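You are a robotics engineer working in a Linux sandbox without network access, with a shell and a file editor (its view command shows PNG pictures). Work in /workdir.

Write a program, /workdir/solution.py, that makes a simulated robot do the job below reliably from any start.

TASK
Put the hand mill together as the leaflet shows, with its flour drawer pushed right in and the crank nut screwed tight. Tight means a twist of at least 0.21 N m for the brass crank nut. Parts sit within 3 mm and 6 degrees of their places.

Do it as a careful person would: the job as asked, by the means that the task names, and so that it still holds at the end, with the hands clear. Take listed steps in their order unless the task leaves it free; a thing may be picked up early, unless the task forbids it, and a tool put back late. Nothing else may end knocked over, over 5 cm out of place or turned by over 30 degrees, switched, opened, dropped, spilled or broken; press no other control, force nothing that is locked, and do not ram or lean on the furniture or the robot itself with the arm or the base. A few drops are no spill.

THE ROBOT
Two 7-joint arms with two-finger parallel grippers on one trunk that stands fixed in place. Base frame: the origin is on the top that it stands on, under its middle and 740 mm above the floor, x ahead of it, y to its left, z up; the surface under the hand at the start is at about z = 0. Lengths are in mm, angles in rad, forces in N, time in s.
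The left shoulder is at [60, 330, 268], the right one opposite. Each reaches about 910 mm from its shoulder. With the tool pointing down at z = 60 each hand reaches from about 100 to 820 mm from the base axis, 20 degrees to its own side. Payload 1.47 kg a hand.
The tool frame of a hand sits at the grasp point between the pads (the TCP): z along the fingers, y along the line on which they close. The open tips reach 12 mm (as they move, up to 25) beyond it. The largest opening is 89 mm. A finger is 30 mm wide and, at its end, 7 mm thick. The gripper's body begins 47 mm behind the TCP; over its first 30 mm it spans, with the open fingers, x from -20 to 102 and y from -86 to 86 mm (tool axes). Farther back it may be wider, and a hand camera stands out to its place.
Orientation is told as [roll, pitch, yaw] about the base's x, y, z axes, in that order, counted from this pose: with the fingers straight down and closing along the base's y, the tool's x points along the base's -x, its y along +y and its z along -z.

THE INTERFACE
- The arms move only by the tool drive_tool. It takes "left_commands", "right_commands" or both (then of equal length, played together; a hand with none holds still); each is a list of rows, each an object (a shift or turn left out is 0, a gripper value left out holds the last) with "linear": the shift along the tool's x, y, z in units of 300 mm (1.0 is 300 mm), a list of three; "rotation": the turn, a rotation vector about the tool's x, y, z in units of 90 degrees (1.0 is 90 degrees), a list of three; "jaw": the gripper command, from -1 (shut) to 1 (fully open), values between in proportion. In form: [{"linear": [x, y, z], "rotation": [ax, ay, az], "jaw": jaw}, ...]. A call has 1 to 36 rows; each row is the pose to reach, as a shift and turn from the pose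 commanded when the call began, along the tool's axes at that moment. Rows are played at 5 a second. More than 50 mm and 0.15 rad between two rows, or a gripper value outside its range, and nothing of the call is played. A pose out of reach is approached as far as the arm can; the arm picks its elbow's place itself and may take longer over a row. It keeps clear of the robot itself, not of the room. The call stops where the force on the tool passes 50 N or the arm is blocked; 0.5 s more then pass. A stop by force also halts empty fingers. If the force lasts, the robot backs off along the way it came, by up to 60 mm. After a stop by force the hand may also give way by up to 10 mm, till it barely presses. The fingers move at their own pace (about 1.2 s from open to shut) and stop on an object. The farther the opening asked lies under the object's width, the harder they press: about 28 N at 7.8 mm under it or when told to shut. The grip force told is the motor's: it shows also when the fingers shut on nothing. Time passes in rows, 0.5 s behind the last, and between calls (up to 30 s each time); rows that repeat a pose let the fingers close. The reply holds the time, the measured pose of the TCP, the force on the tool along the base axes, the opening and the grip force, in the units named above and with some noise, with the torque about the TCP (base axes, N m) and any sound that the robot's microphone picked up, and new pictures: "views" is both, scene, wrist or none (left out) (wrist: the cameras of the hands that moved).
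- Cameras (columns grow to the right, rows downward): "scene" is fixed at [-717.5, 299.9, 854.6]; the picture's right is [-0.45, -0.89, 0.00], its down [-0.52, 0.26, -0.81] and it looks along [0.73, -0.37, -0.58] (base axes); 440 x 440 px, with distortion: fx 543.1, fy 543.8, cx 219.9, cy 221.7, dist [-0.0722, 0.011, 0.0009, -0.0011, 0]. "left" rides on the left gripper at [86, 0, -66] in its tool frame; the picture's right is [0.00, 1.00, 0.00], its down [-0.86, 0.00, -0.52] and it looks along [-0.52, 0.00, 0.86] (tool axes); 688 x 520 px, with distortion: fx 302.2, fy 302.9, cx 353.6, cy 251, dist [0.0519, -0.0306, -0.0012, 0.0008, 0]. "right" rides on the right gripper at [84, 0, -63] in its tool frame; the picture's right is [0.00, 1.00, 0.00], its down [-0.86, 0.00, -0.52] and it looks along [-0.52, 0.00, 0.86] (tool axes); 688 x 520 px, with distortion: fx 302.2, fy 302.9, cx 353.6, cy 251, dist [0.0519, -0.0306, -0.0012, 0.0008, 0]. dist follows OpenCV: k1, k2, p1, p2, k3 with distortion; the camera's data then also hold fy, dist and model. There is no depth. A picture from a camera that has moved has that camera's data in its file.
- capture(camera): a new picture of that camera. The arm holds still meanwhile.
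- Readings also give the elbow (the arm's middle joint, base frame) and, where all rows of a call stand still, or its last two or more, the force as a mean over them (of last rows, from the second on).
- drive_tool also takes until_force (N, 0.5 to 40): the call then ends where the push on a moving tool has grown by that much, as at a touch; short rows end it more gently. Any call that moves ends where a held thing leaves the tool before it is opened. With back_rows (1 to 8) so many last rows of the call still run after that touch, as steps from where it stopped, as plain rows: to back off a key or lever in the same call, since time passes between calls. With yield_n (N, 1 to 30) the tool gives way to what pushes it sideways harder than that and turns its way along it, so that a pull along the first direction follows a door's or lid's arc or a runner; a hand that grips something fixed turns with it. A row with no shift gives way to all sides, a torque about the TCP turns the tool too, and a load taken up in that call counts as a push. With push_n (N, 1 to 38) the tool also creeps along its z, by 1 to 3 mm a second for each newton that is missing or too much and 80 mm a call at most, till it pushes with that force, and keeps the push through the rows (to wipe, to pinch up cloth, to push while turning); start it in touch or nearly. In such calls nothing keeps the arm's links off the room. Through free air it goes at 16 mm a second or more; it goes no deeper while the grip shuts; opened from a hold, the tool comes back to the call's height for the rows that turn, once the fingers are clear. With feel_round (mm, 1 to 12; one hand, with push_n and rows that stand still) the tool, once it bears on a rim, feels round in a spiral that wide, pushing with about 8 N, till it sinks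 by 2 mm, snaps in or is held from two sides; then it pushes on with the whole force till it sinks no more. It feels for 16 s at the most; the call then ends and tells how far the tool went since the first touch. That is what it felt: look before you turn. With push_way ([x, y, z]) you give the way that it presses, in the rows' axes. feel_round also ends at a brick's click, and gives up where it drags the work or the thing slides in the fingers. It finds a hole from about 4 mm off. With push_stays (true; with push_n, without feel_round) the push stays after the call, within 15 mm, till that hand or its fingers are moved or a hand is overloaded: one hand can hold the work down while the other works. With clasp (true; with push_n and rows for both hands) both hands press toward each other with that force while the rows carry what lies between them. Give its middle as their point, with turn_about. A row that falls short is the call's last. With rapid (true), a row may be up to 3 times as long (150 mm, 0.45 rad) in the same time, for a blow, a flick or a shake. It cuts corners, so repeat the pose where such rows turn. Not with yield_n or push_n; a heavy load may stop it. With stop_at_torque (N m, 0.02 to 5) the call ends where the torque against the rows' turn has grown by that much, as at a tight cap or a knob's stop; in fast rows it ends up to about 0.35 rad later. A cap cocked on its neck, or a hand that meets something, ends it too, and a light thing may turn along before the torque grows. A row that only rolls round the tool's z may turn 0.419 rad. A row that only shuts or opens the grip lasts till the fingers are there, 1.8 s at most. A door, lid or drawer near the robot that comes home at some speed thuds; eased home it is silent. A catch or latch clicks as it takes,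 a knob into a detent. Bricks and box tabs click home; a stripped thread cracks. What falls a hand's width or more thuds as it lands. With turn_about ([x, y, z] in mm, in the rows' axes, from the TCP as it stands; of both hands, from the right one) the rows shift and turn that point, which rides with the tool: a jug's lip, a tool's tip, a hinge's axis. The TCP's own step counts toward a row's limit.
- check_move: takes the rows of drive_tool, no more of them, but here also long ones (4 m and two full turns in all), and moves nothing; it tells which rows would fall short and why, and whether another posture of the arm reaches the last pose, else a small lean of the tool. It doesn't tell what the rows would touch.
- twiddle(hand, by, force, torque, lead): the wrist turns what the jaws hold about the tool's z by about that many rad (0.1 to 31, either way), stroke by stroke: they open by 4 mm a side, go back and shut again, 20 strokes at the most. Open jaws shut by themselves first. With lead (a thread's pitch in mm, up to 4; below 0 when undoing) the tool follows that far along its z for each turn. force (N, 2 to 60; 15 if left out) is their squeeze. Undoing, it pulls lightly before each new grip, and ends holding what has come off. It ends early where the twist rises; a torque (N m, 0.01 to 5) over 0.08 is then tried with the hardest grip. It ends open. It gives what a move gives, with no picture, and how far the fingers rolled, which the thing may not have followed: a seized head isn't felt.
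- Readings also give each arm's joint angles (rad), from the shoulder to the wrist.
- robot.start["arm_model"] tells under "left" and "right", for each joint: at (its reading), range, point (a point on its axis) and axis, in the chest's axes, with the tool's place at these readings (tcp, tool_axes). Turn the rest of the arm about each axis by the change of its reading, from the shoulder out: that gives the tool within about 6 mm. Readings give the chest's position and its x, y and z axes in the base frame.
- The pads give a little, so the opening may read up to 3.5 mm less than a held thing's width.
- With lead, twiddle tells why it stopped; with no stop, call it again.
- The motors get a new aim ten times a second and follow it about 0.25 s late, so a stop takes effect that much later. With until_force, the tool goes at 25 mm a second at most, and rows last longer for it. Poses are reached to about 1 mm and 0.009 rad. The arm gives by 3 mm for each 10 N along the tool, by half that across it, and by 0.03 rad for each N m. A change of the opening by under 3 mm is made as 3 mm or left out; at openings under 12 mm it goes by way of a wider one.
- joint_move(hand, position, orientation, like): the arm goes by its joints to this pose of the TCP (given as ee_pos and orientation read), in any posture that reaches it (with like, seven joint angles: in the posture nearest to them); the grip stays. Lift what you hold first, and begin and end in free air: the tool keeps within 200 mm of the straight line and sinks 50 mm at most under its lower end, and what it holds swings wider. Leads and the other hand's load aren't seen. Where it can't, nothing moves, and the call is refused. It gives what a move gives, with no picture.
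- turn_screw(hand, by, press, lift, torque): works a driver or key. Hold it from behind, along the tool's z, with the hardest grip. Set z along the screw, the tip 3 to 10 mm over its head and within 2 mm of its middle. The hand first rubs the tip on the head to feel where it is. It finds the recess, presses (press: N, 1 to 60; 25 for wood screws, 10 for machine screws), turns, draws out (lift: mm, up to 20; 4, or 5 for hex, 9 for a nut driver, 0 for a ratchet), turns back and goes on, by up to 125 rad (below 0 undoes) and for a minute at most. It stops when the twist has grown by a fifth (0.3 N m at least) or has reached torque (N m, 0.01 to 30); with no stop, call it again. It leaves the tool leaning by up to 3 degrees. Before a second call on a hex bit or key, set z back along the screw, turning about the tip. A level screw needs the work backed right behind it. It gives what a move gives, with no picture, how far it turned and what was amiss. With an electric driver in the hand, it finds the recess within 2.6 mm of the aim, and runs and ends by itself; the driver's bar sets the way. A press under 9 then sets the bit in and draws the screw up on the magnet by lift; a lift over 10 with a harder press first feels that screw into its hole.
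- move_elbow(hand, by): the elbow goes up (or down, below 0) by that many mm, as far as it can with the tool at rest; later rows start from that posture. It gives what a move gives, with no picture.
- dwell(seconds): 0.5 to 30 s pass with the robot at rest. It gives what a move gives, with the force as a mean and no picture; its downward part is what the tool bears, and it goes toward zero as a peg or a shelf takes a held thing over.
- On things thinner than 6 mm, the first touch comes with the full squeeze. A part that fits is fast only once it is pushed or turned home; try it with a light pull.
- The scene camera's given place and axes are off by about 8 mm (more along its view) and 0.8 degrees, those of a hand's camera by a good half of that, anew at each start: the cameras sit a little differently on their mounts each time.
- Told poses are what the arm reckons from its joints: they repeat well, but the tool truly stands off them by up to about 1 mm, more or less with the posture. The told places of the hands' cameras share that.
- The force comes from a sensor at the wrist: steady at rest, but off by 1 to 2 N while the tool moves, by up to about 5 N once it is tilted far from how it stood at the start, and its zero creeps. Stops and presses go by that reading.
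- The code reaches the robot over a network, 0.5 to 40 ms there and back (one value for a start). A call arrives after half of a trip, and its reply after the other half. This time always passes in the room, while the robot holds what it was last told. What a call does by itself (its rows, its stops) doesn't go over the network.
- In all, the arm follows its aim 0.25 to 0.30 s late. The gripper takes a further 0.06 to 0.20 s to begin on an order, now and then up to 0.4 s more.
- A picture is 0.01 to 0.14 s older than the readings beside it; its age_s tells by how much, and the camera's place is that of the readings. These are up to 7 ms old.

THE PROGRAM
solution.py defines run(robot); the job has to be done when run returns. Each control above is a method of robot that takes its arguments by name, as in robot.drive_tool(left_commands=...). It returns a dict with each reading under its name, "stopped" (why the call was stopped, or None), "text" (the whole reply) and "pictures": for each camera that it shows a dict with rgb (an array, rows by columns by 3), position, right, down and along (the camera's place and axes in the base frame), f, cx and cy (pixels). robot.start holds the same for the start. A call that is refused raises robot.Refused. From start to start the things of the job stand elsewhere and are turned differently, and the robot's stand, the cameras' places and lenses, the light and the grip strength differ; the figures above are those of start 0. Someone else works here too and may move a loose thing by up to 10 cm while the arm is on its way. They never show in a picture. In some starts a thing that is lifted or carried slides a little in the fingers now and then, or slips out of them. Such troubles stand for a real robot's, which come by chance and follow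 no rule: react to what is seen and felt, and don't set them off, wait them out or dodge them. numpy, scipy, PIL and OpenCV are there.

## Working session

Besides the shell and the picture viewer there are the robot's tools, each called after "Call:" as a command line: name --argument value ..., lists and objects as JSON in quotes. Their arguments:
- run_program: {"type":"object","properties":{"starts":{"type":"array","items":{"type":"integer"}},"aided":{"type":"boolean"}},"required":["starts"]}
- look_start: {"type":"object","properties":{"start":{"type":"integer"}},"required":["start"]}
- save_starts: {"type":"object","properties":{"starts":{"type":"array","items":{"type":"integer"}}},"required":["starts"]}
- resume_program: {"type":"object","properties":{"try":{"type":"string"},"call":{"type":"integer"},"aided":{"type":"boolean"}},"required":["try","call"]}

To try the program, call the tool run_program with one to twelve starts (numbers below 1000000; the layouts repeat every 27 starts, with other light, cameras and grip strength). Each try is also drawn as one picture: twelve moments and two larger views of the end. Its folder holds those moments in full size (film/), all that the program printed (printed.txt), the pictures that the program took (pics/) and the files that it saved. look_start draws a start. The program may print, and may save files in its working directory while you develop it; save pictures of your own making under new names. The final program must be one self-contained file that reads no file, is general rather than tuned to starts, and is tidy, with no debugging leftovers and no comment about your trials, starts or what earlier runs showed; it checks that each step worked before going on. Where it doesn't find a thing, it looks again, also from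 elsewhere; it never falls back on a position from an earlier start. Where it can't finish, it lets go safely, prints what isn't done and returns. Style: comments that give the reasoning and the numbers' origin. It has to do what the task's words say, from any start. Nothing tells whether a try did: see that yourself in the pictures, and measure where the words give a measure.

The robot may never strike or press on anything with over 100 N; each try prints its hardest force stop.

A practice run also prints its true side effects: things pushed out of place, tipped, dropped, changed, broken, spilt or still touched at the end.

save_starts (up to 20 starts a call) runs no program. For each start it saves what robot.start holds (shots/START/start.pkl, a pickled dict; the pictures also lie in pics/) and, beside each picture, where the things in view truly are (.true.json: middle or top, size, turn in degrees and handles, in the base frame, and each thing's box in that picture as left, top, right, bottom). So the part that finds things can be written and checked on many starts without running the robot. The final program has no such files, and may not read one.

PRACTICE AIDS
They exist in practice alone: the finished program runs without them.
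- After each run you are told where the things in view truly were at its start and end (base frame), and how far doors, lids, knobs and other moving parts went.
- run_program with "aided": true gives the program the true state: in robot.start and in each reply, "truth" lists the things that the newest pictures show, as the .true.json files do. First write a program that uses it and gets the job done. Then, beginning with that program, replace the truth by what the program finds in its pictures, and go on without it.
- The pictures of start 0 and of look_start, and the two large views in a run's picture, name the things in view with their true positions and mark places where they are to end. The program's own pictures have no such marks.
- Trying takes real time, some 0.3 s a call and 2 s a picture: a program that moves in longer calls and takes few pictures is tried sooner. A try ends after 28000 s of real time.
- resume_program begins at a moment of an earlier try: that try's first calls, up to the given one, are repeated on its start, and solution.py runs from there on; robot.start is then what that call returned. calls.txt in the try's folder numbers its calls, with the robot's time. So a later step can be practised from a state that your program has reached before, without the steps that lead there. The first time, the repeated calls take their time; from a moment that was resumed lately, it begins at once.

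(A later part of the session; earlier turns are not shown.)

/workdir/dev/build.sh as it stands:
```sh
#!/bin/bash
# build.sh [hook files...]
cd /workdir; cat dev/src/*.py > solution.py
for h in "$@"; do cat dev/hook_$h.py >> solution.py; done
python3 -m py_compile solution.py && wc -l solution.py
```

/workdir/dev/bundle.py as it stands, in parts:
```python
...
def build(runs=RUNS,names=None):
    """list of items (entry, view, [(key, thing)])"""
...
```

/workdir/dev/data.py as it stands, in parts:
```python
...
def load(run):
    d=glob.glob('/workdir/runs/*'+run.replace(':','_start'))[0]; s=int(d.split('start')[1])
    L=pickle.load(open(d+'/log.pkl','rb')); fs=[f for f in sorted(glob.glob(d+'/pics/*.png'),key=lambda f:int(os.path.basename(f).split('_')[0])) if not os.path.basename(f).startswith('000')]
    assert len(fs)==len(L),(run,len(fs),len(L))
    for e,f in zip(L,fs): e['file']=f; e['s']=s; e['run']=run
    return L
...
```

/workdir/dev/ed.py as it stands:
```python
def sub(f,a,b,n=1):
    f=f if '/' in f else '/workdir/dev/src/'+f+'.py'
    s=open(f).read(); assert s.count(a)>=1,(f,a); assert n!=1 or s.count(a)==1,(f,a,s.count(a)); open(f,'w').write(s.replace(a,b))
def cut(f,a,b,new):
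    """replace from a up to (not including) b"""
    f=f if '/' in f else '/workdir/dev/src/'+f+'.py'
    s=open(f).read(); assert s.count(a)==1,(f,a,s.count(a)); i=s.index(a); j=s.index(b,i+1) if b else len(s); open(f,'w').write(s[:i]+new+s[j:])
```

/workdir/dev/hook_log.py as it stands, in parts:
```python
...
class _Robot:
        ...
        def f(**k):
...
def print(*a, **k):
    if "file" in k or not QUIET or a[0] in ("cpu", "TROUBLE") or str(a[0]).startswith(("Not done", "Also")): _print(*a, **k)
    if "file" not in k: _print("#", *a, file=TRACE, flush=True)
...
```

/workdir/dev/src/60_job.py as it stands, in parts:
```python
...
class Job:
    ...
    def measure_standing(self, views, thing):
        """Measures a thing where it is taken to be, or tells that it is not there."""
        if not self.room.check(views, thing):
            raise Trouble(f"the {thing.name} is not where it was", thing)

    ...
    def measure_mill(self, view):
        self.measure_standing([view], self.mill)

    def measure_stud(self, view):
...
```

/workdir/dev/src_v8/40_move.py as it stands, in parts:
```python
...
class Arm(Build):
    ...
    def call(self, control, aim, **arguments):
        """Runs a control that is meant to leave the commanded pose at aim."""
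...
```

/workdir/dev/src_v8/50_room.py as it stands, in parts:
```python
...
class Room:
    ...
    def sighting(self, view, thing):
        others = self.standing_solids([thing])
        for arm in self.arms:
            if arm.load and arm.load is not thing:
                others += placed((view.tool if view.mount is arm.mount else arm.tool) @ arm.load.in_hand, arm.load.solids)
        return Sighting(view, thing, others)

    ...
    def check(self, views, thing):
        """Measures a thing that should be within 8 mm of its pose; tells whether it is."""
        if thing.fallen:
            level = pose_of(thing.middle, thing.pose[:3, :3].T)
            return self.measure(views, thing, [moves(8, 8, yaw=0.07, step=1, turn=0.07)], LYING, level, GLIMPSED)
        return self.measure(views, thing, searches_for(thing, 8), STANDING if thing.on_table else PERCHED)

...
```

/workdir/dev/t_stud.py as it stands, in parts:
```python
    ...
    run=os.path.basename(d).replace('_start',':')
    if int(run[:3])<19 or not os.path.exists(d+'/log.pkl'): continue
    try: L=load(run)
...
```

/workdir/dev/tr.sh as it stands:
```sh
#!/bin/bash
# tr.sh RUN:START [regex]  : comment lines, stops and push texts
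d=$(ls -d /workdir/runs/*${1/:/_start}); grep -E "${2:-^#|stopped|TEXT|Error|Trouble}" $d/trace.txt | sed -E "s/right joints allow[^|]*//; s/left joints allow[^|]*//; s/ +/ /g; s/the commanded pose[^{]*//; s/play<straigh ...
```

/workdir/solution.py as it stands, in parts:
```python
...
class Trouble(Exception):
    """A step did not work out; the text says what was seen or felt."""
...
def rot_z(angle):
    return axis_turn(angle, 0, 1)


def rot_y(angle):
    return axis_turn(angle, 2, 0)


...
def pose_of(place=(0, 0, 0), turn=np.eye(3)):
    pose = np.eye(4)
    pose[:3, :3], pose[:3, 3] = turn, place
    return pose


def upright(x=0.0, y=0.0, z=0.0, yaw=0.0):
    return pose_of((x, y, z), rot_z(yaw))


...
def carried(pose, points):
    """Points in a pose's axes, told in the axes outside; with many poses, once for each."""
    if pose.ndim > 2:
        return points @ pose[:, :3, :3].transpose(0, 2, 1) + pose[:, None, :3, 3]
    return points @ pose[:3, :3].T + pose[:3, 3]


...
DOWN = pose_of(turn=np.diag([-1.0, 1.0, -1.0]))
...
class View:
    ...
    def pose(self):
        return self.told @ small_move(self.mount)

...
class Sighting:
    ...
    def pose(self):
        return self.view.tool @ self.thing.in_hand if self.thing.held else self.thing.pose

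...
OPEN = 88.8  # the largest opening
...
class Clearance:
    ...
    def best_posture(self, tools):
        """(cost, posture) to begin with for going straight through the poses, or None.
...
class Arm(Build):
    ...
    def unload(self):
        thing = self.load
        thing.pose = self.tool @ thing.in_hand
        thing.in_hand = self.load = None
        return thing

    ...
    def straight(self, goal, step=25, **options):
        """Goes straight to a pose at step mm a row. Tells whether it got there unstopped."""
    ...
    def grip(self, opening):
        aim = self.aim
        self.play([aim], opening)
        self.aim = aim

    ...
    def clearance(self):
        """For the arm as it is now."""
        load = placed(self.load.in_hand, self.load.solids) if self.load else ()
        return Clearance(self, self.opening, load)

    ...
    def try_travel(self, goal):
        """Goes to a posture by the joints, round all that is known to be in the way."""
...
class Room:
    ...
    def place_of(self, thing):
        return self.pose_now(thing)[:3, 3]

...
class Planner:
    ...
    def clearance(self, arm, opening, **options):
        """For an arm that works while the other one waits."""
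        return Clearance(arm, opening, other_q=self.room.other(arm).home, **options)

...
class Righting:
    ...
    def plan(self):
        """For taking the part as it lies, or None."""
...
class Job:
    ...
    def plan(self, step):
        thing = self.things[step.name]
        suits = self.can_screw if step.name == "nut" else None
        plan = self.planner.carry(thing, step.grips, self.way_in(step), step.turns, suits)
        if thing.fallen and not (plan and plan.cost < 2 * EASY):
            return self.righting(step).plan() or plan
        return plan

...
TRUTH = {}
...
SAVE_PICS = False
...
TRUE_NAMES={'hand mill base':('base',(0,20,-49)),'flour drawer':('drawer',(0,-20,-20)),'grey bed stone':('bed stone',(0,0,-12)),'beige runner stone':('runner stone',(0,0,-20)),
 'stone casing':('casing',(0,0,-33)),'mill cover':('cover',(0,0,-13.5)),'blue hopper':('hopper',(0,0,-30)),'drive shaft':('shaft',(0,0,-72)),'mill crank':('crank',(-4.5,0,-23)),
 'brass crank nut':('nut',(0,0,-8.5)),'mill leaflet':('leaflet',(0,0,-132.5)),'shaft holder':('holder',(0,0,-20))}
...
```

```bash
cd /workdir/dev; cat > hook_inject.py <<'E'

INJECT = set("__PARTS__".split(","))
_pick = Job.pick
_rng = []
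def _pick2(self, thing, plan):
    ok = _pick(self, thing, plan)
    rb = self.room.robot
    if not _rng: _rng.append(np.random.default_rng(int(abs(rb.start["left_ee_pos"][0] * 1000 + rb.start["pictures"]["left"]["rgb"].sum()))))
    rng = _rng[0]
    if not ok or thing.name.split()[0] not in INJECT or thing.name != CURRENT[0]: return ok
    INJECT.discard(thing.name.split()[0])
    arm, room = plan.arm, self.room
    mid = np.array([0, 0, thing.height / 2]); cl = arm.clearance(); here = room.place_of(thing)
    for _ in range(400):
        P = np.r_[(here + rng.random() * (self.mill.pose[:3, 3] - here))[:2] + rng.normal(0, 60, 2), rng.uniform(70, 150)]
        if not 180 < P[0] < 560 or abs(P[1]) > 400 or np.linalg.norm(P[:2] - self.mill.pose[:2, 3]) < 110: continue
        R = rot_z(rng.uniform(0, 7)) @ rot_y(rng.uniform(1.0, 2.0) * (thing.name != "shaft")) @ rot_z(rng.uniform(0, 7)) @ DOWN[:3, :3]
        p = cl.best_posture([pose_of(P - R @ carried(thing.in_hand, mid), R)])
        if p and p[0] < 3 and arm.try_travel(p[1]): break
    at = room.place_of(thing); arm.unload(); arm.grip(OPEN); arm.straight(arm.aim @ upright(z=-60)); rb.dwell(seconds=2)
    TRUTH.pop([n for n, v in TRUE_NAMES.items() if v[0] == thing.name][0], None)
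    raise Trouble(f"INJECTED at {at.round()}", thing)
Job.pick = _pick2
CURRENT = [None]
_persist = Job.persist
def _persist2(self, step):
    CURRENT[0] = step.name
    return _persist(self, step)
Job.persist = _persist2
E
cat > inj.sh <<'E'
#!/bin/bash
cd /workdir/dev; ./build.sh log inject; sed -i "s/__PARTS__/$1/" ../solution.py; [ -n "$2" ] && sed -i 's/^SAVE_PICS = False/SAVE_PICS = True/' ../solution.py; true
E
chmod +x inj.sh; ./inj.sh shaft,crank,nut
```

```text
2886 solution.py
```

Call:
run_program --starts '[15,17]' --aided true

```text
start 15: the program ran to its end; ended at 265 s after 120 calls; force stops 0; side effects: none; picture: runs/032_start15/film.png
truly, at the start (base frame, mm): hand mill base middle [291.0, -272.0, 49.0], turned -62.0 degrees; flour drawer middle [213.0, -102.0, 20.0], turned -49.0 degrees; grey bed stone middle [528.0, -288.0, 12.0], turned -152.0 degrees; beige runner stone middle [433.0, -410.0, 20.0], turned -40.0 degrees; stone casing middle [360.0, 35.0, 33.0], turned -100.0 degrees; mill cover middle [141.0, -37.0, 14.0], turned 141.0 degrees; blue hopper middle [589.0, -187.0, 30.0], turned -166.0 degrees; drive shaft middle [693.0, -387.0, 80.0], turned -56.0 degrees; mill crank middle [241.0, 139.0, 23.0], turned -85.0 degrees; brass crank nut middle [511.0, -381.0, 9.0], turned -14.0 degrees; shaft holder middle [693.0, -387.0, 20.0], turned -56.0 degrees; mill leaflet middle [625.0, 39.0, 133.0], turned -45.0 degrees
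truly, at the end (base frame, mm): hand mill base middle [291.0, -272.0, 49.0], turned -62.0 degrees; flour drawer middle [215.0, -312.0, 35.0], turned -62.0 degrees; grey bed stone middle [528.0, -288.0, 12.0], turned -152.0 degrees; beige runner stone middle [433.0, -410.0, 20.0], turned -40.0 degrees; stone casing middle [360.0, 35.0, 33.0], turned -100.0 degrees; mill cover middle [141.0, -37.0, 14.0], turned 141.0 degrees; blue hopper middle [589.0, -187.0, 30.0], turned -166.0 degrees; drive shaft middle [693.0, -387.0, 80.0], turned -56.0 degrees; mill crank middle [241.0, 139.0, 23.0], turned -85.0 degrees; brass crank nut middle [511.0, -381.0, 9.0], turned -14.0 degrees
TROUBLE drawer the base is not where it was
TROUBLE ->  base [ 309. -262.    0.] err [1. 0. 0.] tilt 0/0 call 61
TROUBLE drawer the base is not where it was
TROUBLE ->  base [ 309. -262.    0.] err [1. 0. 0.] tilt 0/0 call 77
TROUBLE drawer the base is not where it was
TROUBLE ->  base [ 309. -262.    0.] err [1. 0. 0.] tilt 0/0 call 93
TROUBLE drawer the base is not where it was
TROUBLE ->  base [ 310. -262.    0.] err [1. 0. 0.] tilt 0/0 call 109
TROUBLE drawer the base is not where it was
Not done: drawer, bed stone, runner stone, casing, cover, hopper, shaft, crank, nut (the base is not where it was).
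cpu 86 calls 120 pics 36 MB 511

start 17: the program ran to its end; ended at 264 s after 121 calls; force stops 0; side effects: none; picture: runs/032_start17/film.png
truly, at the start (base frame, mm): hand mill base middle [268.0, -250.0, 49.0], turned -46.0 degrees; flour drawer middle [203.0, -93.0, 20.0], turned -96.0 degrees; grey bed stone middle [591.0, -158.0, 12.0], turned 41.0 degrees; beige runner stone middle [424.0, -361.0, 20.0], turned -93.0 degrees; stone casing middle [372.0, -9.0, 33.0], turned 36.0 degrees; mill cover middle [155.0, 36.0, 14.0], turned -143.0 degrees; blue hopper middle [430.0, -166.0, 30.0], turned 106.0 degrees; drive shaft middle [675.0, -360.0, 80.0], turned -6.0 degrees; mill crank middle [347.0, 181.0, 23.0], turned -33.0 degrees; brass crank nut middle [577.0, -262.0, 9.0], turned -180.0 degrees; mill leaflet middle [654.0, 12.0, 133.0], turned -46.0 degrees; shaft holder middle [675.0, -360.0, 20.0], turned -6.0 degrees
truly, at the end (base frame, mm): hand mill base middle [268.0, -250.0, 49.0], turned -46.0 degrees; flour drawer middle [206.0, -309.0, 35.0], turned -46.0 degrees; grey bed stone middle [591.0, -158.0, 12.0], turned 41.0 degrees; beige runner stone middle [424.0, -361.0, 20.0], turned -93.0 degrees; stone casing middle [372.0, -9.0, 33.0], turned 36.0 degrees; mill cover middle [155.0, 36.0, 14.0], turned -143.0 degrees; blue hopper middle [430.0, -166.0, 30.0], turned 106.0 degrees; drive shaft middle [675.0, -360.0, 80.0], turned -6.0 degrees; mill crank middle [347.0, 181.0, 23.0], turned -33.0 degrees; brass crank nut middle [577.0, -262.0, 9.0], turned -180.0 degrees
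TROUBLE drawer the base is not where it was
TROUBLE ->  base [ 284. -235.    0.] err [1. 1. 0.] tilt 0/0 call 60
TROUBLE drawer the base is not where it was
TROUBLE ->  base [ 284. -235.    0.] err [1. 1. 0.] tilt 0/0 call 76
TROUBLE drawer the base is not where it was
TROUBLE ->  base [ 284. -235.    0.] err [1. 1. 0.] tilt 0/0 call 92
TROUBLE drawer the base is not where it was
TROUBLE ->  base [ 284. -235.    0.] err [1. 1. 0.] tilt 0/0 call 108
TROUBLE drawer the base is not where it was
Not done: drawer, bed stone, runner stone, casing, cover, hopper, shaft, crank, nut (the base is not where it was).
cpu 85 calls 121 pics 36 MB 503
```

```bash
cd /workdir/dev; ./tr.sh 032:15 '^#' | sed -n 12,24p; ls ../runs/032_start15/pics | head -20; python3 - <<'E'
import glob,cv2,numpy as np
fs=sorted(glob.glob('/workdir/runs/032_start15/pics/*.png'))
print(len(fs)); 
ims=[cv2.imread(f) for f in fs if 'right' in f]
print([f[-16:] for f in fs])
E
```

```text
# plan drawer (np.float64(6.0), 'right', np.float64(0.4), array([ 2.53, -1.46, -1.36, 2.41, -0.97, 1.8 , -1.99])) False
# m check drawer 0.87 [-0.2 -0. -0. ] [-0. -0. -0.]
# m measure_held drawer 0.97 [0.3 0. 0.2] [0. 0. 0.]
# m measure_held drawer 0.5 [-2.4 -0.1 4.4] [-0. 0.02 -0.01]
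# m check base 0.96 [-0.7 0.2 -0.5] [0. 0. 0.]
# apron 0.23229808805226781
# m check base 0.0 [0. 0. 0.] [0. 0. 0.]
# TROUBLE drawer the base is not where it was
# m check cover 1.0 [-1. 6.9 0. ] [-0. 0. -0.]
# found base [ 309. -262. 0.] err [1. 0. 0.] tilt 0/0
# TROUBLE -> base [ 309. -262. 0.] err [1. 0. 0.] tilt 0/0 call 61
# m check base 0.0 [0. 0. 0.] [0. 0. 0.]
# TROUBLE drawer the base is not where it was
000_left.json
000_left.png
000_right.json
000_right.png
000_scene.json
000_scene.png
005_right.json
005_right.png
007_right.json
007_right.png
010_right.json
010_right.png
012_right.json
012_right.png
013_left.json
013_left.png
016_left.json
016_left.png
018_left.json
018_left.png
39
['ics/000_left.png', 'cs/000_right.png', 'cs/000_scene.png', 'cs/005_right.png', 'cs/007_right.png', 'cs/010_right.png', 'cs/012_right.png', 'ics/013_left.png', 'ics/016_left.png', 'ics/018_left.png', 'ics/021_left.png', 'cs/032_right.png', 'cs/038_right.png', 'cs/047_right.png', 'cs/062_right.png', 'cs/066_right.png', 'cs/070_right.png', 'cs/072_right.png', 'cs/075_right.png', 'cs/077_right.png', 'cs/082_right.png', 'cs/086_right.png', 'cs/090_right.png', 'cs/092_right.png', 'cs/094_right.png', 'cs/097_right.png', 'cs/102_right.png', 'cs/106_right.png', 'cs/109_right.png', 'cs/112_right.png', 'cs/114_right.png', 'cs/116_right.png', 'cs/121_right.png', 'cs/125_right.png', 'cs/128_right.png', 'cs/130_right.png', 'cs/133_right.png', 'cs/135_right.png', 'cs/140_right.png']
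```

```bash
cd /workdir/runs/032_start15/pics; python3 -c "
import cv2,numpy as np
cv2.imwrite('/workdir/dev/v.png',np.hstack([cv2.resize(cv2.imread(f+'_right.png'),None,fx=.75,fy=.75,interpolation=cv2.INTER_AREA) for f in ('047','062')]))"
```

```text
(no output)
```

View /workdir/dev/v.png

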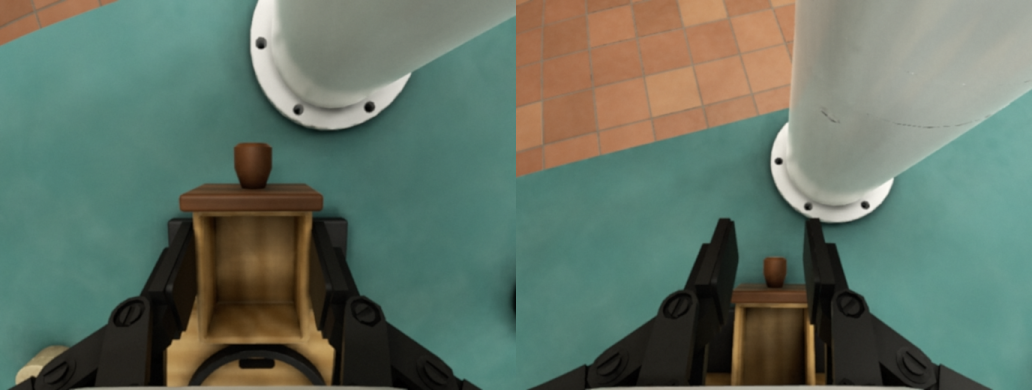

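```bash
cd /workdir/dev; cat > /tmp/e.py <<'E'
from ed import *
sub('60_job','''        self.measure_standing([view], self.mill)
''','''        """A hand that leans far, or holds a large part, may see too little of the mill to miss it."""
        if not self.room.check([view], self.mill) and len(self.room.sighting(view, self.mill).edges) > 30:
            raise Trouble("the mill is not where it was", self.mill)
''')
E
PYTHONPATH=. python3 /tmp/e.py; ./inj.sh shaft,crank,nut
```

```text
2888 solution.py
```

Call:
run_program --starts '[15,17]' --aided true

```text
start 15: the program ran to its end; ended at 846 s after 483 calls; force stops 0; side effects: none; picture: runs/033_start15/film.png
truly, at the start (base frame, mm): hand mill base middle [291.0, -272.0, 49.0], turned -62.0 degrees; flour drawer middle [213.0, -102.0, 20.0], turned -49.0 degrees; grey bed stone middle [528.0, -288.0, 12.0], turned -152.0 degrees; beige runner stone middle [433.0, -410.0, 20.0], turned -40.0 degrees; stone casing middle [360.0, 35.0, 33.0], turned -100.0 degrees; mill cover middle [141.0, -37.0, 14.0], turned 141.0 degrees; blue hopper middle [589.0, -187.0, 30.0], turned -166.0 degrees; drive shaft middle [693.0, -387.0, 80.0], turned -56.0 degrees; mill crank middle [241.0, 139.0, 23.0], turned -85.0 degrees; brass crank nut middle [511.0, -381.0, 9.0], turned -14.0 degrees; shaft holder middle [693.0, -387.0, 20.0], turned -56.0 degrees; mill leaflet middle [625.0, 39.0, 133.0], turned -45.0 degrees
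truly, at the end (base frame, mm): hand mill base middle [291.0, -272.0, 49.0], turned -62.0 degrees; flour drawer middle [265.0, -286.0, 35.0], turned -62.0 degrees; beige runner stone middle [308.0, -262.0, 106.0], turned -85.0 degrees; stone casing middle [309.0, -262.0, 95.0], turned -155.0 degrees; mill cover middle [310.0, -262.0, 135.0], turned -78.0 degrees; blue hopper middle [310.0, -262.0, 164.0], turned -177.0 degrees; drive shaft middle [693.0, -387.0, 80.0], turned -63.0 degrees; mill crank middle [241.0, 139.0, 23.0], turned -85.0 degrees; brass crank nut middle [511.0, -381.0, 9.0], turned -14.0 degrees
TROUBLE drawer the right arm could not follow its way
TROUBLE drawer the drawer is not right in
TROUBLE bed stone the fingers did not get round the bed stone
TROUBLE ->  bed stone [ 512. -210.    0.] err [ 0. -0.  0.] tilt 0/0 call 106
TROUBLE casing the casing does not go in
TROUBLE casing the casing is not where it was
TROUBLE ->  casing [291. -88.  40.] err [ 1. -0. -1.] tilt 90/90 call 264
TROUBLE casing the casing slipped out of the fingers
TROUBLE ->  casing [ 306. -264.   66.] err [-0. -0. -1.] tilt 5/173 call 308
TROUBLE shaft the shaft slipped out of the fingers
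TROUBLE ->  shaft [ 123. -323.   11.] err [-641.   74.  -71.] tilt 92/0 call 442
TROUBLE shaft no hand can get at the shaft
TROUBLE shaft no hand can get at the shaft
TROUBLE shaft no hand can get at the shaft
TROUBLE shaft no hand can get at the shaft
TROUBLE shaft no hand can get at the shaft
Not done: shaft, crank, nut (no hand can get at the shaft).
cpu 101 calls 483 pics 131 MB 539

start 17: the program ran to its end; ended at 153 s after 89 calls; force stops 0; side effects: none; picture: runs/033_start17/film.png
truly, at the start (base frame, mm): hand mill base middle [268.0, -250.0, 49.0], turned -46.0 degrees; flour drawer middle [203.0, -93.0, 20.0], turned -96.0 degrees; grey bed stone middle [591.0, -158.0, 12.0], turned 41.0 degrees; beige runner stone middle [424.0, -361.0, 20.0], turned -93.0 degrees; stone casing middle [372.0, -9.0, 33.0], turned 36.0 degrees; mill cover middle [155.0, 36.0, 14.0], turned -143.0 degrees; blue hopper middle [430.0, -166.0, 30.0], turned 106.0 degrees; drive shaft middle [675.0, -360.0, 80.0], turned -6.0 degrees; mill crank middle [347.0, 181.0, 23.0], turned -33.0 degrees; brass crank nut middle [577.0, -262.0, 9.0], turned -180.0 degrees; mill leaflet middle [654.0, 12.0, 133.0], turned -46.0 degrees; shaft holder middle [675.0, -360.0, 20.0], turned -6.0 degrees
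truly, at the end (base frame, mm): hand mill base middle [268.0, -250.0, 49.0], turned -46.0 degrees; flour drawer middle [204.0, -311.0, 35.0], turned -46.0 degrees; grey bed stone middle [591.0, -158.0, 12.0], turned 41.0 degrees; beige runner stone middle [424.0, -361.0, 20.0], turned -93.0 degrees; stone casing middle [372.0, -9.0, 33.0], turned 36.0 degrees; mill cover middle [155.0, 36.0, 14.0], turned -143.0 degrees; blue hopper middle [430.0, -166.0, 30.0], turned 106.0 degrees; drive shaft middle [675.0, -360.0, 80.0], turned -6.0 degrees; mill crank middle [347.0, 181.0, 23.0], turned -33.0 degrees; brass crank nut middle [577.0, -262.0, 9.0], turned -180.0 degrees
TROUBLE drawer the right arm could not follow its way
TROUBLE drawer the right arm could not follow its way
TROUBLE drawer the right arm could not follow its way
TROUBLE drawer the right arm could not follow its way
TROUBLE drawer the right arm could not follow its way
Not done: drawer, bed stone, runner stone, casing, cover, hopper, shaft, crank, nut (the right arm could not follow its way).
cpu 32 calls 89 pics 20 MB 470
```

```bash
cd /workdir/dev; ./tr.sh 033:17 'push|TROUBLE' 420 | head -8; echo; ./tr.sh 033:15 'push|TROUBLE drawer|drawer sits' 420 | head -32 | cut -c1-330; grep -n "^5[0-9]\b" ../runs/033_start17/calls.txt | cut -c1-250 | head
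```

```text
44 t=93.4 r play<grip<go_to_push<push_drawer 1 aim [ 212.9 -302.3 125.3] off [-0.1 0. 0.5] [1. 1. 0.] F [-0.2 0.3 0. ] M [-0.05 -0.03 0.02] w 36.0 
45 t=96.7 r leg<<genexpr><try_travel<go_to_push 0 aim [ 326.9 -359.6 299.8] off [-0.1 -0.2 0.2] [ 2. -5. -2.] F [-0.2 0.3 0.2] M [-0.04 -0.01 -0.02] w 36.0 
46 t=99.9 r leg<<genexpr><try_travel<go_to_push 0 aim [ 245.6 -445.6 184.6] off [-0.5 0.4 0.3] [-1. 2. 1.] F [0.2 0.1 0. ] M [-0.01 0.02 0.01] w 36.0 
47 t=101.3 r leg<<genexpr><try_travel<go_to_push 0 aim [ 175.3 -338.3 119.4] off [ 0.1 0.3 -0. ] [ 4. -1. -4.] F [ 0. -0.2 0.1] M [ 0.01 -0.01 -0.02] w 36.0 
49 t=102.1 r go<push_drawer 1 aim [ 175.3 -338.3 119.4] off [ 0.1 -0. -0.3] [-1. -2. 1.] F [-0.1 0.1 -0.1] M [-0.01 0. 0. ] w 36.0 
50 t=103.7 r push_drawer<advance 14  aim [ 175.3 -338.3 64.4] off [ 27.6 0. -27.2] [ 1. -1. 1.] F [-0.2 0.1 -0.1] M [-0.02 -0.01 0.02] w 36.0 {'right hand out of reach, approached as far as the arm can': "row 5 (row 5: the arm would meet the robot's body; short by 3.0 mm and 0.0 rad)"}
# TROUBLE drawer the right arm could not follow its way
54 t=109.9 r play<grip<go_to_push<push_drawer 1 aim [ 175.4 -338.1 163.2] off [-0. 0.1 0.5] [0. 0. 0.] F [-0.3 0.3 -0.4] M [-0.06 -0.01 0.04] w 36.0 

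45 t=93.2 r play<grip<go_to_push<push_drawer 1 aim [ 222.4 -308.9 109.4] off [0.8 0.1 0.4] [ 1. -0. -1.] F [ 0. -0.4 -0.4] M [ 0.05 0.03 -0.03] w 36.0 
46 t=97.6 r leg<<genexpr><try_travel<go_to_push 0 aim [ 194.6 -263.5 302.4] off [-0.2 0.2 -0.1] [ 1. -2. 4.] F [ 0.1 -0.5 -0.2] M [0.07 0. 0. ] w 36.0 
47 t=99.2 r leg<<genexpr><try_travel<go_to_push 0 aim [ 190.4 -385.2 403.6] off [-0.1 0.1 0.1] [-4. 4. 0.] F [-0.1 0. -0.4] M [-0.02 -0.03 0. ] w 36.0 
48 t=101.2 r leg<<genexpr><try_travel<go_to_push 0 aim [ 176.3 -334.3 119.4] off [0.5 0.3 1.2] [ 4. 1. -2.] F [ 0.1 -0.9 -0.3] M [ 0.08 0.02 -0.09] w 36.0 
50 t=102.0 r go<push_drawer 1 aim [ 176.3 -334.3 119.4] off [ 0.4 -0. 0.7] [ 3. -2. 0.] F [-0.1 -0.8 -0.3] M [ 0.07 0.01 -0.09] w 36.0 
51 t=103.8 r push_drawer<advance 14  aim [ 176.3 -334.3 64.4] off [ 26. 0.1 -24.8] [ 3. -2. 0.] F [-0.1 -0.5 -0.5] M [ 0.02 0.02 -0.04] w 36.0 {'right hand out of reach, approached as far as the arm can': "row 6 (row 6: the arm would meet the robot's body; short by 4.0 mm and 0.0 rad)"}
# TROUBLE drawer the right arm could not follow its way
55 t=109.8 r play<grip<go_to_push<push_drawer 1 aim [ 175.9 -334.4 160.3] off [-0.3 -0.1 -0. ] [-2. -1. 2.] F [-0.3 -0.7 -0.8] M [ 0.04 0.03 -0.06] w 36.0 
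56 t=110.7 r leg<<genexpr><try_travel<go_to_push 0 aim [ 182.4 -330.3 119.3] off [ 0.3 -0.1 0.3] [2. 1. 3.] F [-0.2 -0.9 -0.2] M [ 0.07 0. -0.08] w 36.0 
58 t=111.5 r go<push_drawer 1 aim [ 182.4 -330.3 119.3] off [0.5 0. 0.2] [ 2. -2. 2.] F [-0.2 -1. -0.4] M [ 0.08 0.01 -0.09] w 36.0 
59 t=114.9 r push_drawer<advance 14  aim [ 182.5 -330.3 64.3] off [0.5 0.2 0.3] [2. 0. 2.] F [-0.4 -0.9 -0.4] M [ 0.03 0.04 -0.07] w 36.0 
60 t=119.6 r push_drawer<advance 21  aim [ 225.8 -306.7 64.9] off [0. 0.1 0.1] [-2. -2. 0.] F [-0.2 -0.4 -0.5] M [ 0.04 -0.02 -0.01] w 36.0 
61 t=121.3 r push_drawer<advance 16  aim [ 242.5 -297.6 64.9] off [13.8 -0.1 5.7] [ 1. -4. 2.] F [-1.1 -1.1 0. ] M [ 0.01 -0.03 -0.03] w 36.0 stopped in row 6 (right hand): touch 
# pushed -7.9234542929490805
62 t=122.1 r go<push_drawer 1 aim [ 224.1 -307.7 65. ] off [-0.1 -0.1 -0.1] [-1. -0. -2.] F [-0.1 -0.4 -0.6] M [ 0.04 0.01 -0.01] w 36.0 
63 t=123.2 r go<push_drawer 3 aim [ 224.1 -307.7 120. ] off [ 0.2 0.3 -0. ] [ 1. -3. -2.] F [ 0.1 -0.5 -0.6] M [ 0.05 0.02 -0.03] w 36.0 
# m push_drawer drawer 0.59 [-0. 0.6 0. ] [-0. 0. -0.]
# drawer sits [ -0. -77.56 15.03 -0. 0. -0. ]
# TROUBLE drawer the drawer is not right in
77 t=141.4 r play<grip<go_to_push<push_drawer 1 aim [ 539.9 -279.7 333. ] off [0.1 0. 0.4] [ 1. -4. -3.] F [-0.3 -0.2 -0.3] M [ 0.03 -0.04 0.01] w 36.0 
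81 t=149.0 r go<push_drawer 1 aim [ 218.3 -310.7 119.9] off [ 0.4 -0.6 -0.3] [-2. 2. 2.] F [ 0. -0.3 0. ] M [ 0.05 0. -0.01] w 36.0 
82 t=152.4 r push_drawer<advance 14  aim [ 218.4 -310.7 64.9] off [ 0.1 -0.2 0.4] [-1. 3. 2.] F [-0.2 -0.4 -0.3] M [ 0.05 -0.02 -0.01] w 36.0 
83 t=153.1 r push_drawer<advance 1  aim [ 219.6 -310. 64.9] off [ 0.2 -0. 0.5] [-2. 2. 2.] F [-0.4 -0.2 -0.3] M [ 0.03 -0.06 0.01] w 36.0 
84 t=156.2 r push_drawer<advance 16  aim [ 236.3 -300.9 64.9] off [ 7.5 -0.1 3. ] [-2. 3. 2.] F [-1.4 -1.1 0.1] M [-0.01 0. -0.02] w 36.0 stopped in row 13 (right hand): touch 
# pushed -1.0964975609173633
85 t=156.9 r go<push_drawer 1 aim [ 223.9 -307.8 65.1] off [-0.6 0. -0. ] [-0. -1. 0.] F [-0.2 -0.7 -0.6] M [ 0.08 -0.01 -0.03] w 36.0 
86 t=158.1 r go<push_drawer 3 aim [ 223.9 -307.8 120.1] off [-0.3 0.7 0.3] [ 1. -3. -2.] F [-0.1 -0.4 -0.4] M [ 0.04 -0.01 -0.01] w 36.0 
# m push_drawer drawer 0.65 [-0. 1.5 0.1] [-0. -0. 0.]
# drawer sits [ -0. -69.78 15.09 -0. -0. 0. ]
190 t=336.5 l play<coax<lower_home<fit_part 4 {'push_n': 9, 'feel_round': 4, 'push_way': [0.0029999955000020247, 0.0019999896666796834, 0.9999935000130415]} aim [ 308.7 -261.4 175.5] off [-0.4 0.5 2. ] [-2. 3. 23.] F [-3.3 0.2 8.4] M [0.03 0.12 0.03] w 82.8 {'the left tool went since the first touch': [0.0, 0.6, -1.8]}
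193 t=355.5 l play<coax<lower_home<fit_part 4 {'push_n': 9, 'feel_round': 4, 'push_way': [-0.0019999986666669333, -0.001999994666670933, 0.9999960000053334]} aim [ 309.7 -260.4 173.4] off [-2.4 -1.7 -0.2] [ 7. -4. -1.] F [ 0.3 -1.1 7.2] M [ 0.03 -0.03 -0.03] w 82.8 {'the left tool went since the first touch': [0.5, 0.3, 0.0]}
201 t=378.5 l play<coax<lower_home<fit_part 4 {'push_n': 9, 'feel_round': 4, 'push_way': [0.002999995500002025, 0.004999956666803333, 0.9999830000856664]} aim [ 307.8 -261.2 173.5] off [-0.5 -0.1 0. ] [4. 1. 3.] F [ 1.3 -0.1 6.8] M [-0.09 -0.09 -0.02] w 82.8 {'the left tool went since the first touch': [0.5, 0.3, 0.0]}
50:50 103.7 s drive_tool
51:51 105.0 s drive_tool
52:52 107.9 s drive_tool
53:53 108.0 s capture
54:54 109.9 s drive_tool
55:55 111.6 s joint_move
56:56 114.7 s joint_move
57:57 117.9 s joint_move
58:58 117.9 s capture
59:59 118.7 s drive_tool
```

```bash
cd /workdir/dev; awk '/^# plan casing/{f=1} f' ../runs/033_start15/trace.txt | grep -E '^#|stopped|TEXT|coax|put_down|let_go' | sed -E "s/ +/ /g; s/the commanded pose[^{]*//; s/play<straight<//; s/\{'until_force': [0-9.]+\}//; s/'push_way': \[[^]]*\]//; s/\{'push_n.*\} aim/aim/" | grep -v TEXT | cut -c1-230 | head -64
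```

```text
# plan casing (np.float64(1.7), 'left', np.float64(0.0), array([-0.39, 0.02, -0.39, 2.39, 0.01, 0.73, 0. ])) False
# m check casing 0.99 [-0.8 -0.2 0. ] [-0. -0. -0.]
# m measure_held casing 0.0 [ 0. -0. 0.] [0. 0. 0.]
# m measure_held casing 0.0 [ 0. -0. 0.] [0. 0. 0.]
# m measure_held casing 0.0 [ 0. -0. 0.] [0. 0. 0.]
# m measure_held casing 0.0 [ 0. -0. 0.] [0. 0. 0.]
# m check base 0.86 [-0.7 -0.6 0.7] [ 0. -0. 0.]
183 t=315.2 l lower<lower_home 36  aim [ 304. -265.7 140.9] off [ 2.5 0.2 -36.2] [-1. 5. 4.] F [-0.3 0.3 -0.6] M [-0.07 -0.02 0. ] w 82.8 stopped in row 8 (left hand): touch 
# m measure_held casing 0.0 [ 0. -0. 0.] [0. 0. 0.]
# m measure_held casing 0.0 [ 0. -0. 0.] [0. 0. 0.]
# casing short 69.0 [-0.3 0.3 -0.6]
# m measure_held casing 0.0 [ 0. -0. 0.] [0. 0. 0.]
# m measure_held casing 0.0 [ 0. -0. 0.] [0. 0. 0.]
# m check base 0.9 [0.2 0.8 0.4] [-0. -0. 0.]
188 t=319.3 l lower<lower_home 36  aim [ 308.7 -262.1 133.4] off [ -0.6 0.4 -42.1] [ 1. -2. 0.] F [-0.3 0.5 0.7] M [-0.05 -0.01 0.01] w 82.8 stopped in row 5 (left hand): touch 
# m measure_held casing 0.0 [ 0. -0. 0.] [0. 0. 0.]
# m measure_held casing 0.0 [ 0. -0. 0.] [0. 0. 0.]
# casing short 67.0 [-0.3 0.5 0.7]
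190 t=336.5 l play<coax<lower_home<fit_part 4 aim [ 308.7 -261.4 175.5] off [-0.4 0.5 2. ] [-2. 3. 23.] F [-3.3 0.2 8.4] M [0.03 0.12 0.03] w 82.8 {'the left tool went since the first touch': [0.0, 0.6, -1.8]}
191 t=338.1 l lower<lower_home 36  aim [ 308.6 -260.8 130.6] off [ -1. -0.6 -42.8] [ -2. 2. -16.] F [-1.1 -0.2 1.9] M [-0.06 0.04 0.01] w 82.8 stopped in row 5 (left hand): touch 
# m measure_held casing 0.0 [ 0. -0. 0.] [0. 0. 0.]
# m measure_held casing 0.0 [ 0. -0. 0.] [0. 0. 0.]
# casing short 64.9 [-1.1 -0.2 1.9]
193 t=355.5 l play<coax<lower_home<fit_part 4 aim [ 309.7 -260.4 173.4] off [-2.4 -1.7 -0.2] [ 7. -4. -1.] F [ 0.3 -1.1 7.2] M [ 0.03 -0.03 -0.03] w 82.8 {'the left tool went since the first touch': [0.5, 0.3, 0.0]}
194 t=356.9 l lower<lower_home 36  aim [ 312.5 -259.6 130.7] off [ -0.1 -0.3 -42.9] [-2. -1. -1.] F [-0.9 0.2 0.9] M [-0.01 0. 0. ] w 82.8 stopped in row 5 (left hand): touch 
# m measure_held casing 0.0 [ 0. -0. 0.] [0. 0. 0.]
# m measure_held casing 0.0 [ 0. -0. 0.] [0. 0. 0.]
# casing short 65.1 [-0.9 0.2 0.9]
# m measure_held casing 0.0 [ 0. -0. 0.] [0. 0. 0.]
# m measure_held casing 0.0 [ 0. -0. 0.] [0. 0. 0.]
# m check base 0.86 [-0.1 -0. -0.5] [ 0. -0. -0.]
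199 t=361.2 l lower<lower_home 36  aim [ 308.4 -261.9 133. ] off [ -0.2 0.8 -40.5] [ 2. -2. 4.] F [-0.4 0.5 0.4] M [-0.08 -0.03 0. ] w 82.8 stopped in row 6 (left hand): touch 
# m measure_held casing 0.0 [ 0. -0. 0.] [0. 0. 0.]
# m measure_held casing 0.0 [ 0. -0. 0.] [0. 0. 0.]
# casing short 65.5 [-0.4 0.5 0.4]
201 t=378.5 l play<coax<lower_home<fit_part 4 aim [ 307.8 -261.2 173.5] off [-0.5 -0.1 0. ] [4. 1. 3.] F [ 1.3 -0.1 6.8] M [-0.09 -0.09 -0.02] w 82.8 {'the left tool went since the first touch': [0.5, 0.3, 0.0]}
202 t=379.9 l lower<lower_home 36  aim [ 308.2 -260.9 130.3] off [ -0.3 -0.1 -43.2] [-7. -0. -8.] F [0.7 0.3 1.3] M [-0.02 -0.04 -0.01] w 82.8 stopped in row 4 (left hand): touch 
# m measure_held casing 0.0 [ 0. -0. 0.] [0. 0. 0.]
# m measure_held casing 0.0 [ 0. -0. 0.] [0. 0. 0.]
# casing short 65.5 [0.7 0.3 1.3]
# m measure_held casing 0.0 [ 0. -0. 0.] [0. 0. 0.]
# m measure_held casing 0.0 [ 0. -0. 0.] [0. 0. 0.]
# m check base 0.86 [0.1 0.2 0. ] [-0. -0. -0.]
207 t=384.2 l lower<lower_home 36  aim [ 308.7 -261.8 133.5] off [ -0.1 0.8 -40. ] [-1. 0. -2.] F [-0.1 0.5 0.5] M [-0.06 0.01 0. ] w 82.8 stopped in row 7 (left hand): touch 
# m measure_held casing 0.0 [ 0. -0. 0.] [0. 0. 0.]
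# m measure_held casing 0.0 [ 0. -0. 0.] [0. 0. 0.]
# casing short 65.5 [-0.1 0.5 0.5]
209 t=401.5 l play<coax<lower_home<fit_part 4 aim [ 308. -261.1 173.5] off [-0.7 0.3 -0. ] [7. 3. 7.] F [ 2.4 -0.9 5.9] M [-0.02 -0.15 -0.03] w 82.8 {'the left tool went since the first touch': [0.2, 0.7, 0.1]}
210 t=402.8 l lower<lower_home 36  aim [ 308.2 -260.3 130.4] off [ 0.6 0. -43.2] [ 0. -3. -2.] F [0.6 0.3 1.1] M [-0.03 -0.04 -0.01] w 82.8 stopped in row 4 (left hand): touch 
# m measure_held casing 0.0 [ 0. -0. 0.] [0. 0. 0.]
# m measure_held casing 0.0 [ 0. -0. 0.] [0. 0. 0.]
# casing short 65.6 [0.6 0.3 1.1]
# TROUBLE casing the casing does not go in
# m check base 0.87 [-0.1 0.1 0.2] [-0. 0. 0.]
# m check cover 0.86 [-0.6 0.1 -0.3] [-0. -0. 0.]
# m check nut 1.0 [2. 0.8 0.1] [-0. -0. 0.]
# m measure_held casing 0.0 [ 0. -0. 0.] [0. 0. 0.]
# m measure_held casing 0.0 [ 0. -0. 0.] [0. 0. 0.]
224 t=414.9 l go<put_down 1 aim [290. -80. 91.1] off [0.2 0.4 0.2] [-0. -2. -2.] F [-0.1 -0.1 -0.7] M [-0.02 0. 0. ] w 82.8 
225 t=417.2 l put_down<recover 9  aim [290. -80. 56.1] off [-0.1 0.1 0.6] [-0. -2. -2.] F [-0.3 -0.1 -0.7] M [-0.01 -0.04 0.01] w 82.8 
226 t=419.8 l put_down<recover 14  aim [290. -80. 40.1] off [ 0.6 -0.2 -7.6] [-0. -2. -2.] F [-0.2 0.4 0.6] M [-0.06 0.01 0. ] w 82.8 stopped in row 10 (left hand): touch 
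227 t=420.8 l play<grip<let_go<put_down 1 aim [290.2 -80.6 47.7] off [0. 0. 0.1] [0. 0. 0.] F [-0.1 0.2 0.3] M [-0.03 -0.01 0. ] w 88.9 
228 t=422.1 l go<let_go 4 aim [290.2 -80.6 92.7] off [-0.7 0.1 0.5] [0. 2. 0.] F [-0.3 0.2 0.3] M [-0.03 -0.04 -0.01] w 88.9 
# plan casing (np.float64(1.7), 'left', np.float64(0.0), array([-0.97, 0.17, -0.09, 2.21, 0.02, 0.77, 0.5 ])) False
```

```bash
cd /workdir/dev; cat hook_body.py | head -50
```

```text
def run(robot):
    import resource
    room = Room(robot); room.unknown = []
    rng = np.random.default_rng(0); out = []
    arm = room.arms[0]
    for k in range(60):
        bearing = rng.uniform(-1.6, 1.2); z = rng.choice([130, 160, 200, 250, 300, 340]); yaw = rng.choice([0, 0, 0.5, -0.5, 1, -1, 1.57, -1.57, 3.14]); lean = rng.choice([0, 0, 0.4, -0.4])
        place = arm.shoulder * [1, 1, 0] + rot_z(bearing) @ [260, 0, z]
        tool = upright(*place, bearing + yaw) @ DOWN @ pose_of(turn=rot_y(lean))
        plan = arm.clearance().best_posture([tool])
        if not plan or not arm.try_travel(plan[1]): continue
        goal = pose_of(rot_z(bearing) @ [-170, 0, 0]) @ arm.aim
        r = arm.play(between(arm.aim, goal, 10, 0.1))
        why = [v for kk, v in r.items() if "out of reach" in kk]
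        c, rad = arm.spheres(arm.q, hand_spheres(arm.opening)); link = np.r_[LINKS[:, 0], np.full(len(rad) - len(LINKS), 6)]
        far = np.flatnonzero(link >= 4); near = np.flatnonzero(link <= 1)
        g = cdist(c[far], c[near]) - rad[far, None] - rad[near]; i, j = np.unravel_index(g.argmin(), g.shape)
        out.append((arm.q, why, r["stopped"], z, yaw, lean))
        print(z, yaw, lean, "gap", round(g.min(), 1), link[far[i]], rad[far[i]], link[near[j]], near[j], (why or [""])[0][13:50], r["stopped"])
        arm.aim = arm.tool
        arm.straight(tool)
        if len(out) >= 36: break
    import pickle; pickle.dump(out, open("body.pkl", "wb"))
```

```bash
cd /workdir/dev; grep -E "^1(6[0-9]|7[0-9]|8[0-3]) " ../runs/033_start15/trace.txt | sed -E "s/ +/ /g" | cut -c1-200 | tail -16; cat > pic.py <<'E'
import sys,glob,cv2,numpy as np,pickle
# pic.py RUN:START call...   : pictures taken at (or just after) these calls
d=glob.glob('/workdir/runs/*'+sys.argv[1].replace(':','_start'))[0]
L=pickle.load(open(d+'/log.pkl','rb')); fs=sorted(glob.glob(d+'/pics/*.png'),key=lambda f:int(f.split('/')[-1].split('_')[0]))[3:]
print(len(L),len(fs)); ims=[]
for c in map(int,sys.argv[2:]):
    k=[i for i,e in enumerate(L) if e['call']>=c][0]; print(c,L[k]['call'],L[k]['where'],fs[k][-16:])
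    ims.append(cv2.resize(cv2.imread(fs[k]),None,fx=.7,fy=.7,interpolation=cv2.INTER_AREA))
while len(ims)%2 and len(ims)>1: ims.append(ims[0]*0)
cv2.imwrite('/workdir/dev/v.png',np.vstack([np.hstack(ims[i:i+2]) for i in range(0,len(ims),2)]))
E
python3 pic.py 033:15 164 172 178 208
```

```text
165 t=291.9 l leg<leg<<genexpr><try_travel 0 aim [409.9 128.3 516.5] off [-0.5 0.2 -0.8] [ 4. -2. -0.] F [-0.1 0.5 0.6] M [-0.04 0.03 -0.03] w 88.9 
166 t=293.7 l leg<<genexpr><try_travel<travel 0 aim [360.6 34.9 110. ] off [-1. -0.4 -0.1] [ 0. -3. 0.] F [0. 0.3 0.4] M [-0.04 0. -0.01] w 88.9 
168 t=295.3 l play<straight<go<close_on 1 aim [359.9 34.7 110. ] off [-0.1 0.2 -0.1] [-2. -2. 0.] F [0.2 0.2 0.2] M [-0.03 0.04 0. ] w 88.9 
169 t=299.2 l play<straight<close_on<pick 17 {'until_force': 5.0} aim [359.9 34.7 45.9] off [-0.2 -0.2 0. ] [-2. -2. 0.] F [-0.3 0.3 0.5] M [-0.04 -0.04 0.01] w 88.9 
170 t=300.9 l play<grip<close_on<pick 1 aim [359.9 34.7 45.9] off [-0. -0.3 -0.2] [-2. -2. 0.] F [0.2 0.2 0.7] M [-0.09 -0.05 0.02] w 83.2 
171 t=303.2 l play<straight<go<pick 9 aim [359.9 34.7 110. ] off [-0.6 0.3 0. ] [-2. -2. 0.] F [ 0.1 0. -0.7] M [0. 0.02 0. ] w 82.8 
173 t=304.8 l leg<leg<leg<<genexpr> 0 aim [374.8 -21.8 135.9] off [ 0.2 -0. 0.3] [-2. -1. -0.] F [ 0. 0.5 -0.6] M [-0.07 -0.02 0.01] w 82.8 
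174 t=305.8 l leg<leg<leg<<genexpr> 0 aim [394.9 -70.2 166.3] off [ 0.3 0.7 -0.4] [-1. -2. -1.] F [ 0. 0.2 -0.4] M [-0.05 0.01 0. ] w 82.8 
175 t=306.9 l leg<leg<leg<<genexpr> 0 aim [ 422.1 -107.2 200. ] off [0.1 0.1 0.3] [-3. 0. -1.] F [ 0.2 0.4 -1. ] M [-0.06 0.02 -0.01] w 82.8 
176 t=307.9 l leg<leg<leg<<genexpr> 0 aim [ 458.5 -127.8 233.5] off [-0.1 0.6 -0.3] [-5. 1. -1.] F [ 0. 0.3 -0.9] M [-0.06 0.01 -0.01] w 82.8 
177 t=308.8 l leg<leg<leg<<genexpr> 0 aim [ 418.7 -170.2 216.7] off [ 0.4 0.2 -0. ] [-0. -1. 0.] F [-0.8 0.6 -0.3] M [-0.1 -0.09 -0.02] w 82.8 
178 t=309.8 l leg<leg<leg<<genexpr> 0 aim [ 379.2 -206.7 204.5] off [-0. 0.8 1. ] [5. 1. 2.] F [-0.4 0.5 -1.2] M [-0.07 -0.03 0. ] w 82.8 
179 t=310.7 l leg<leg<leg<<genexpr> 0 aim [ 342.1 -237.4 195.8] off [-1.5 -2.2 -0.6] [ 8. -7. -2.] F [3.5 2.2 1.1] M [ 0.08 -0.14 0. ] w 82.8 
180 t=311.6 l leg<leg<leg<<genexpr> 0 aim [ 308.9 -262.8 189.4] off [-2.5 -2.5 -3.8] [ 8. -6. -7.] F [3.5 1.9 4. ] M [ 0.07 -0.27 -0.04] w 82.8 
182 t=313.2 l play<straight<go<lower_home 3 aim [ 307.7 -262.4 176.1] off [ 4.9 0.8 -7.6] [8. 8. 5.] F [ 0.5 -0.8 15. ] M [ 0.02 -0.19 -0.03] w 82.8 
183 t=315.2 l play<straight<lower<lower_home 36 {'until_force': 5.0} aim [ 304. -265.7 140.9] off [ 2.5 0.2 -36.2] [-1. 5. 4.] F [-0.3 0.3 -0.6] M [-0.07 -0.02 0. ] w 82.8 stopped in row 8 (left hand)
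131 131
164 167 pick ics/198_left.png
172 172 pick ics/203_left.png
178 181 take_aim ics/213_left.png
208 208 lower ics/243_left.png
```

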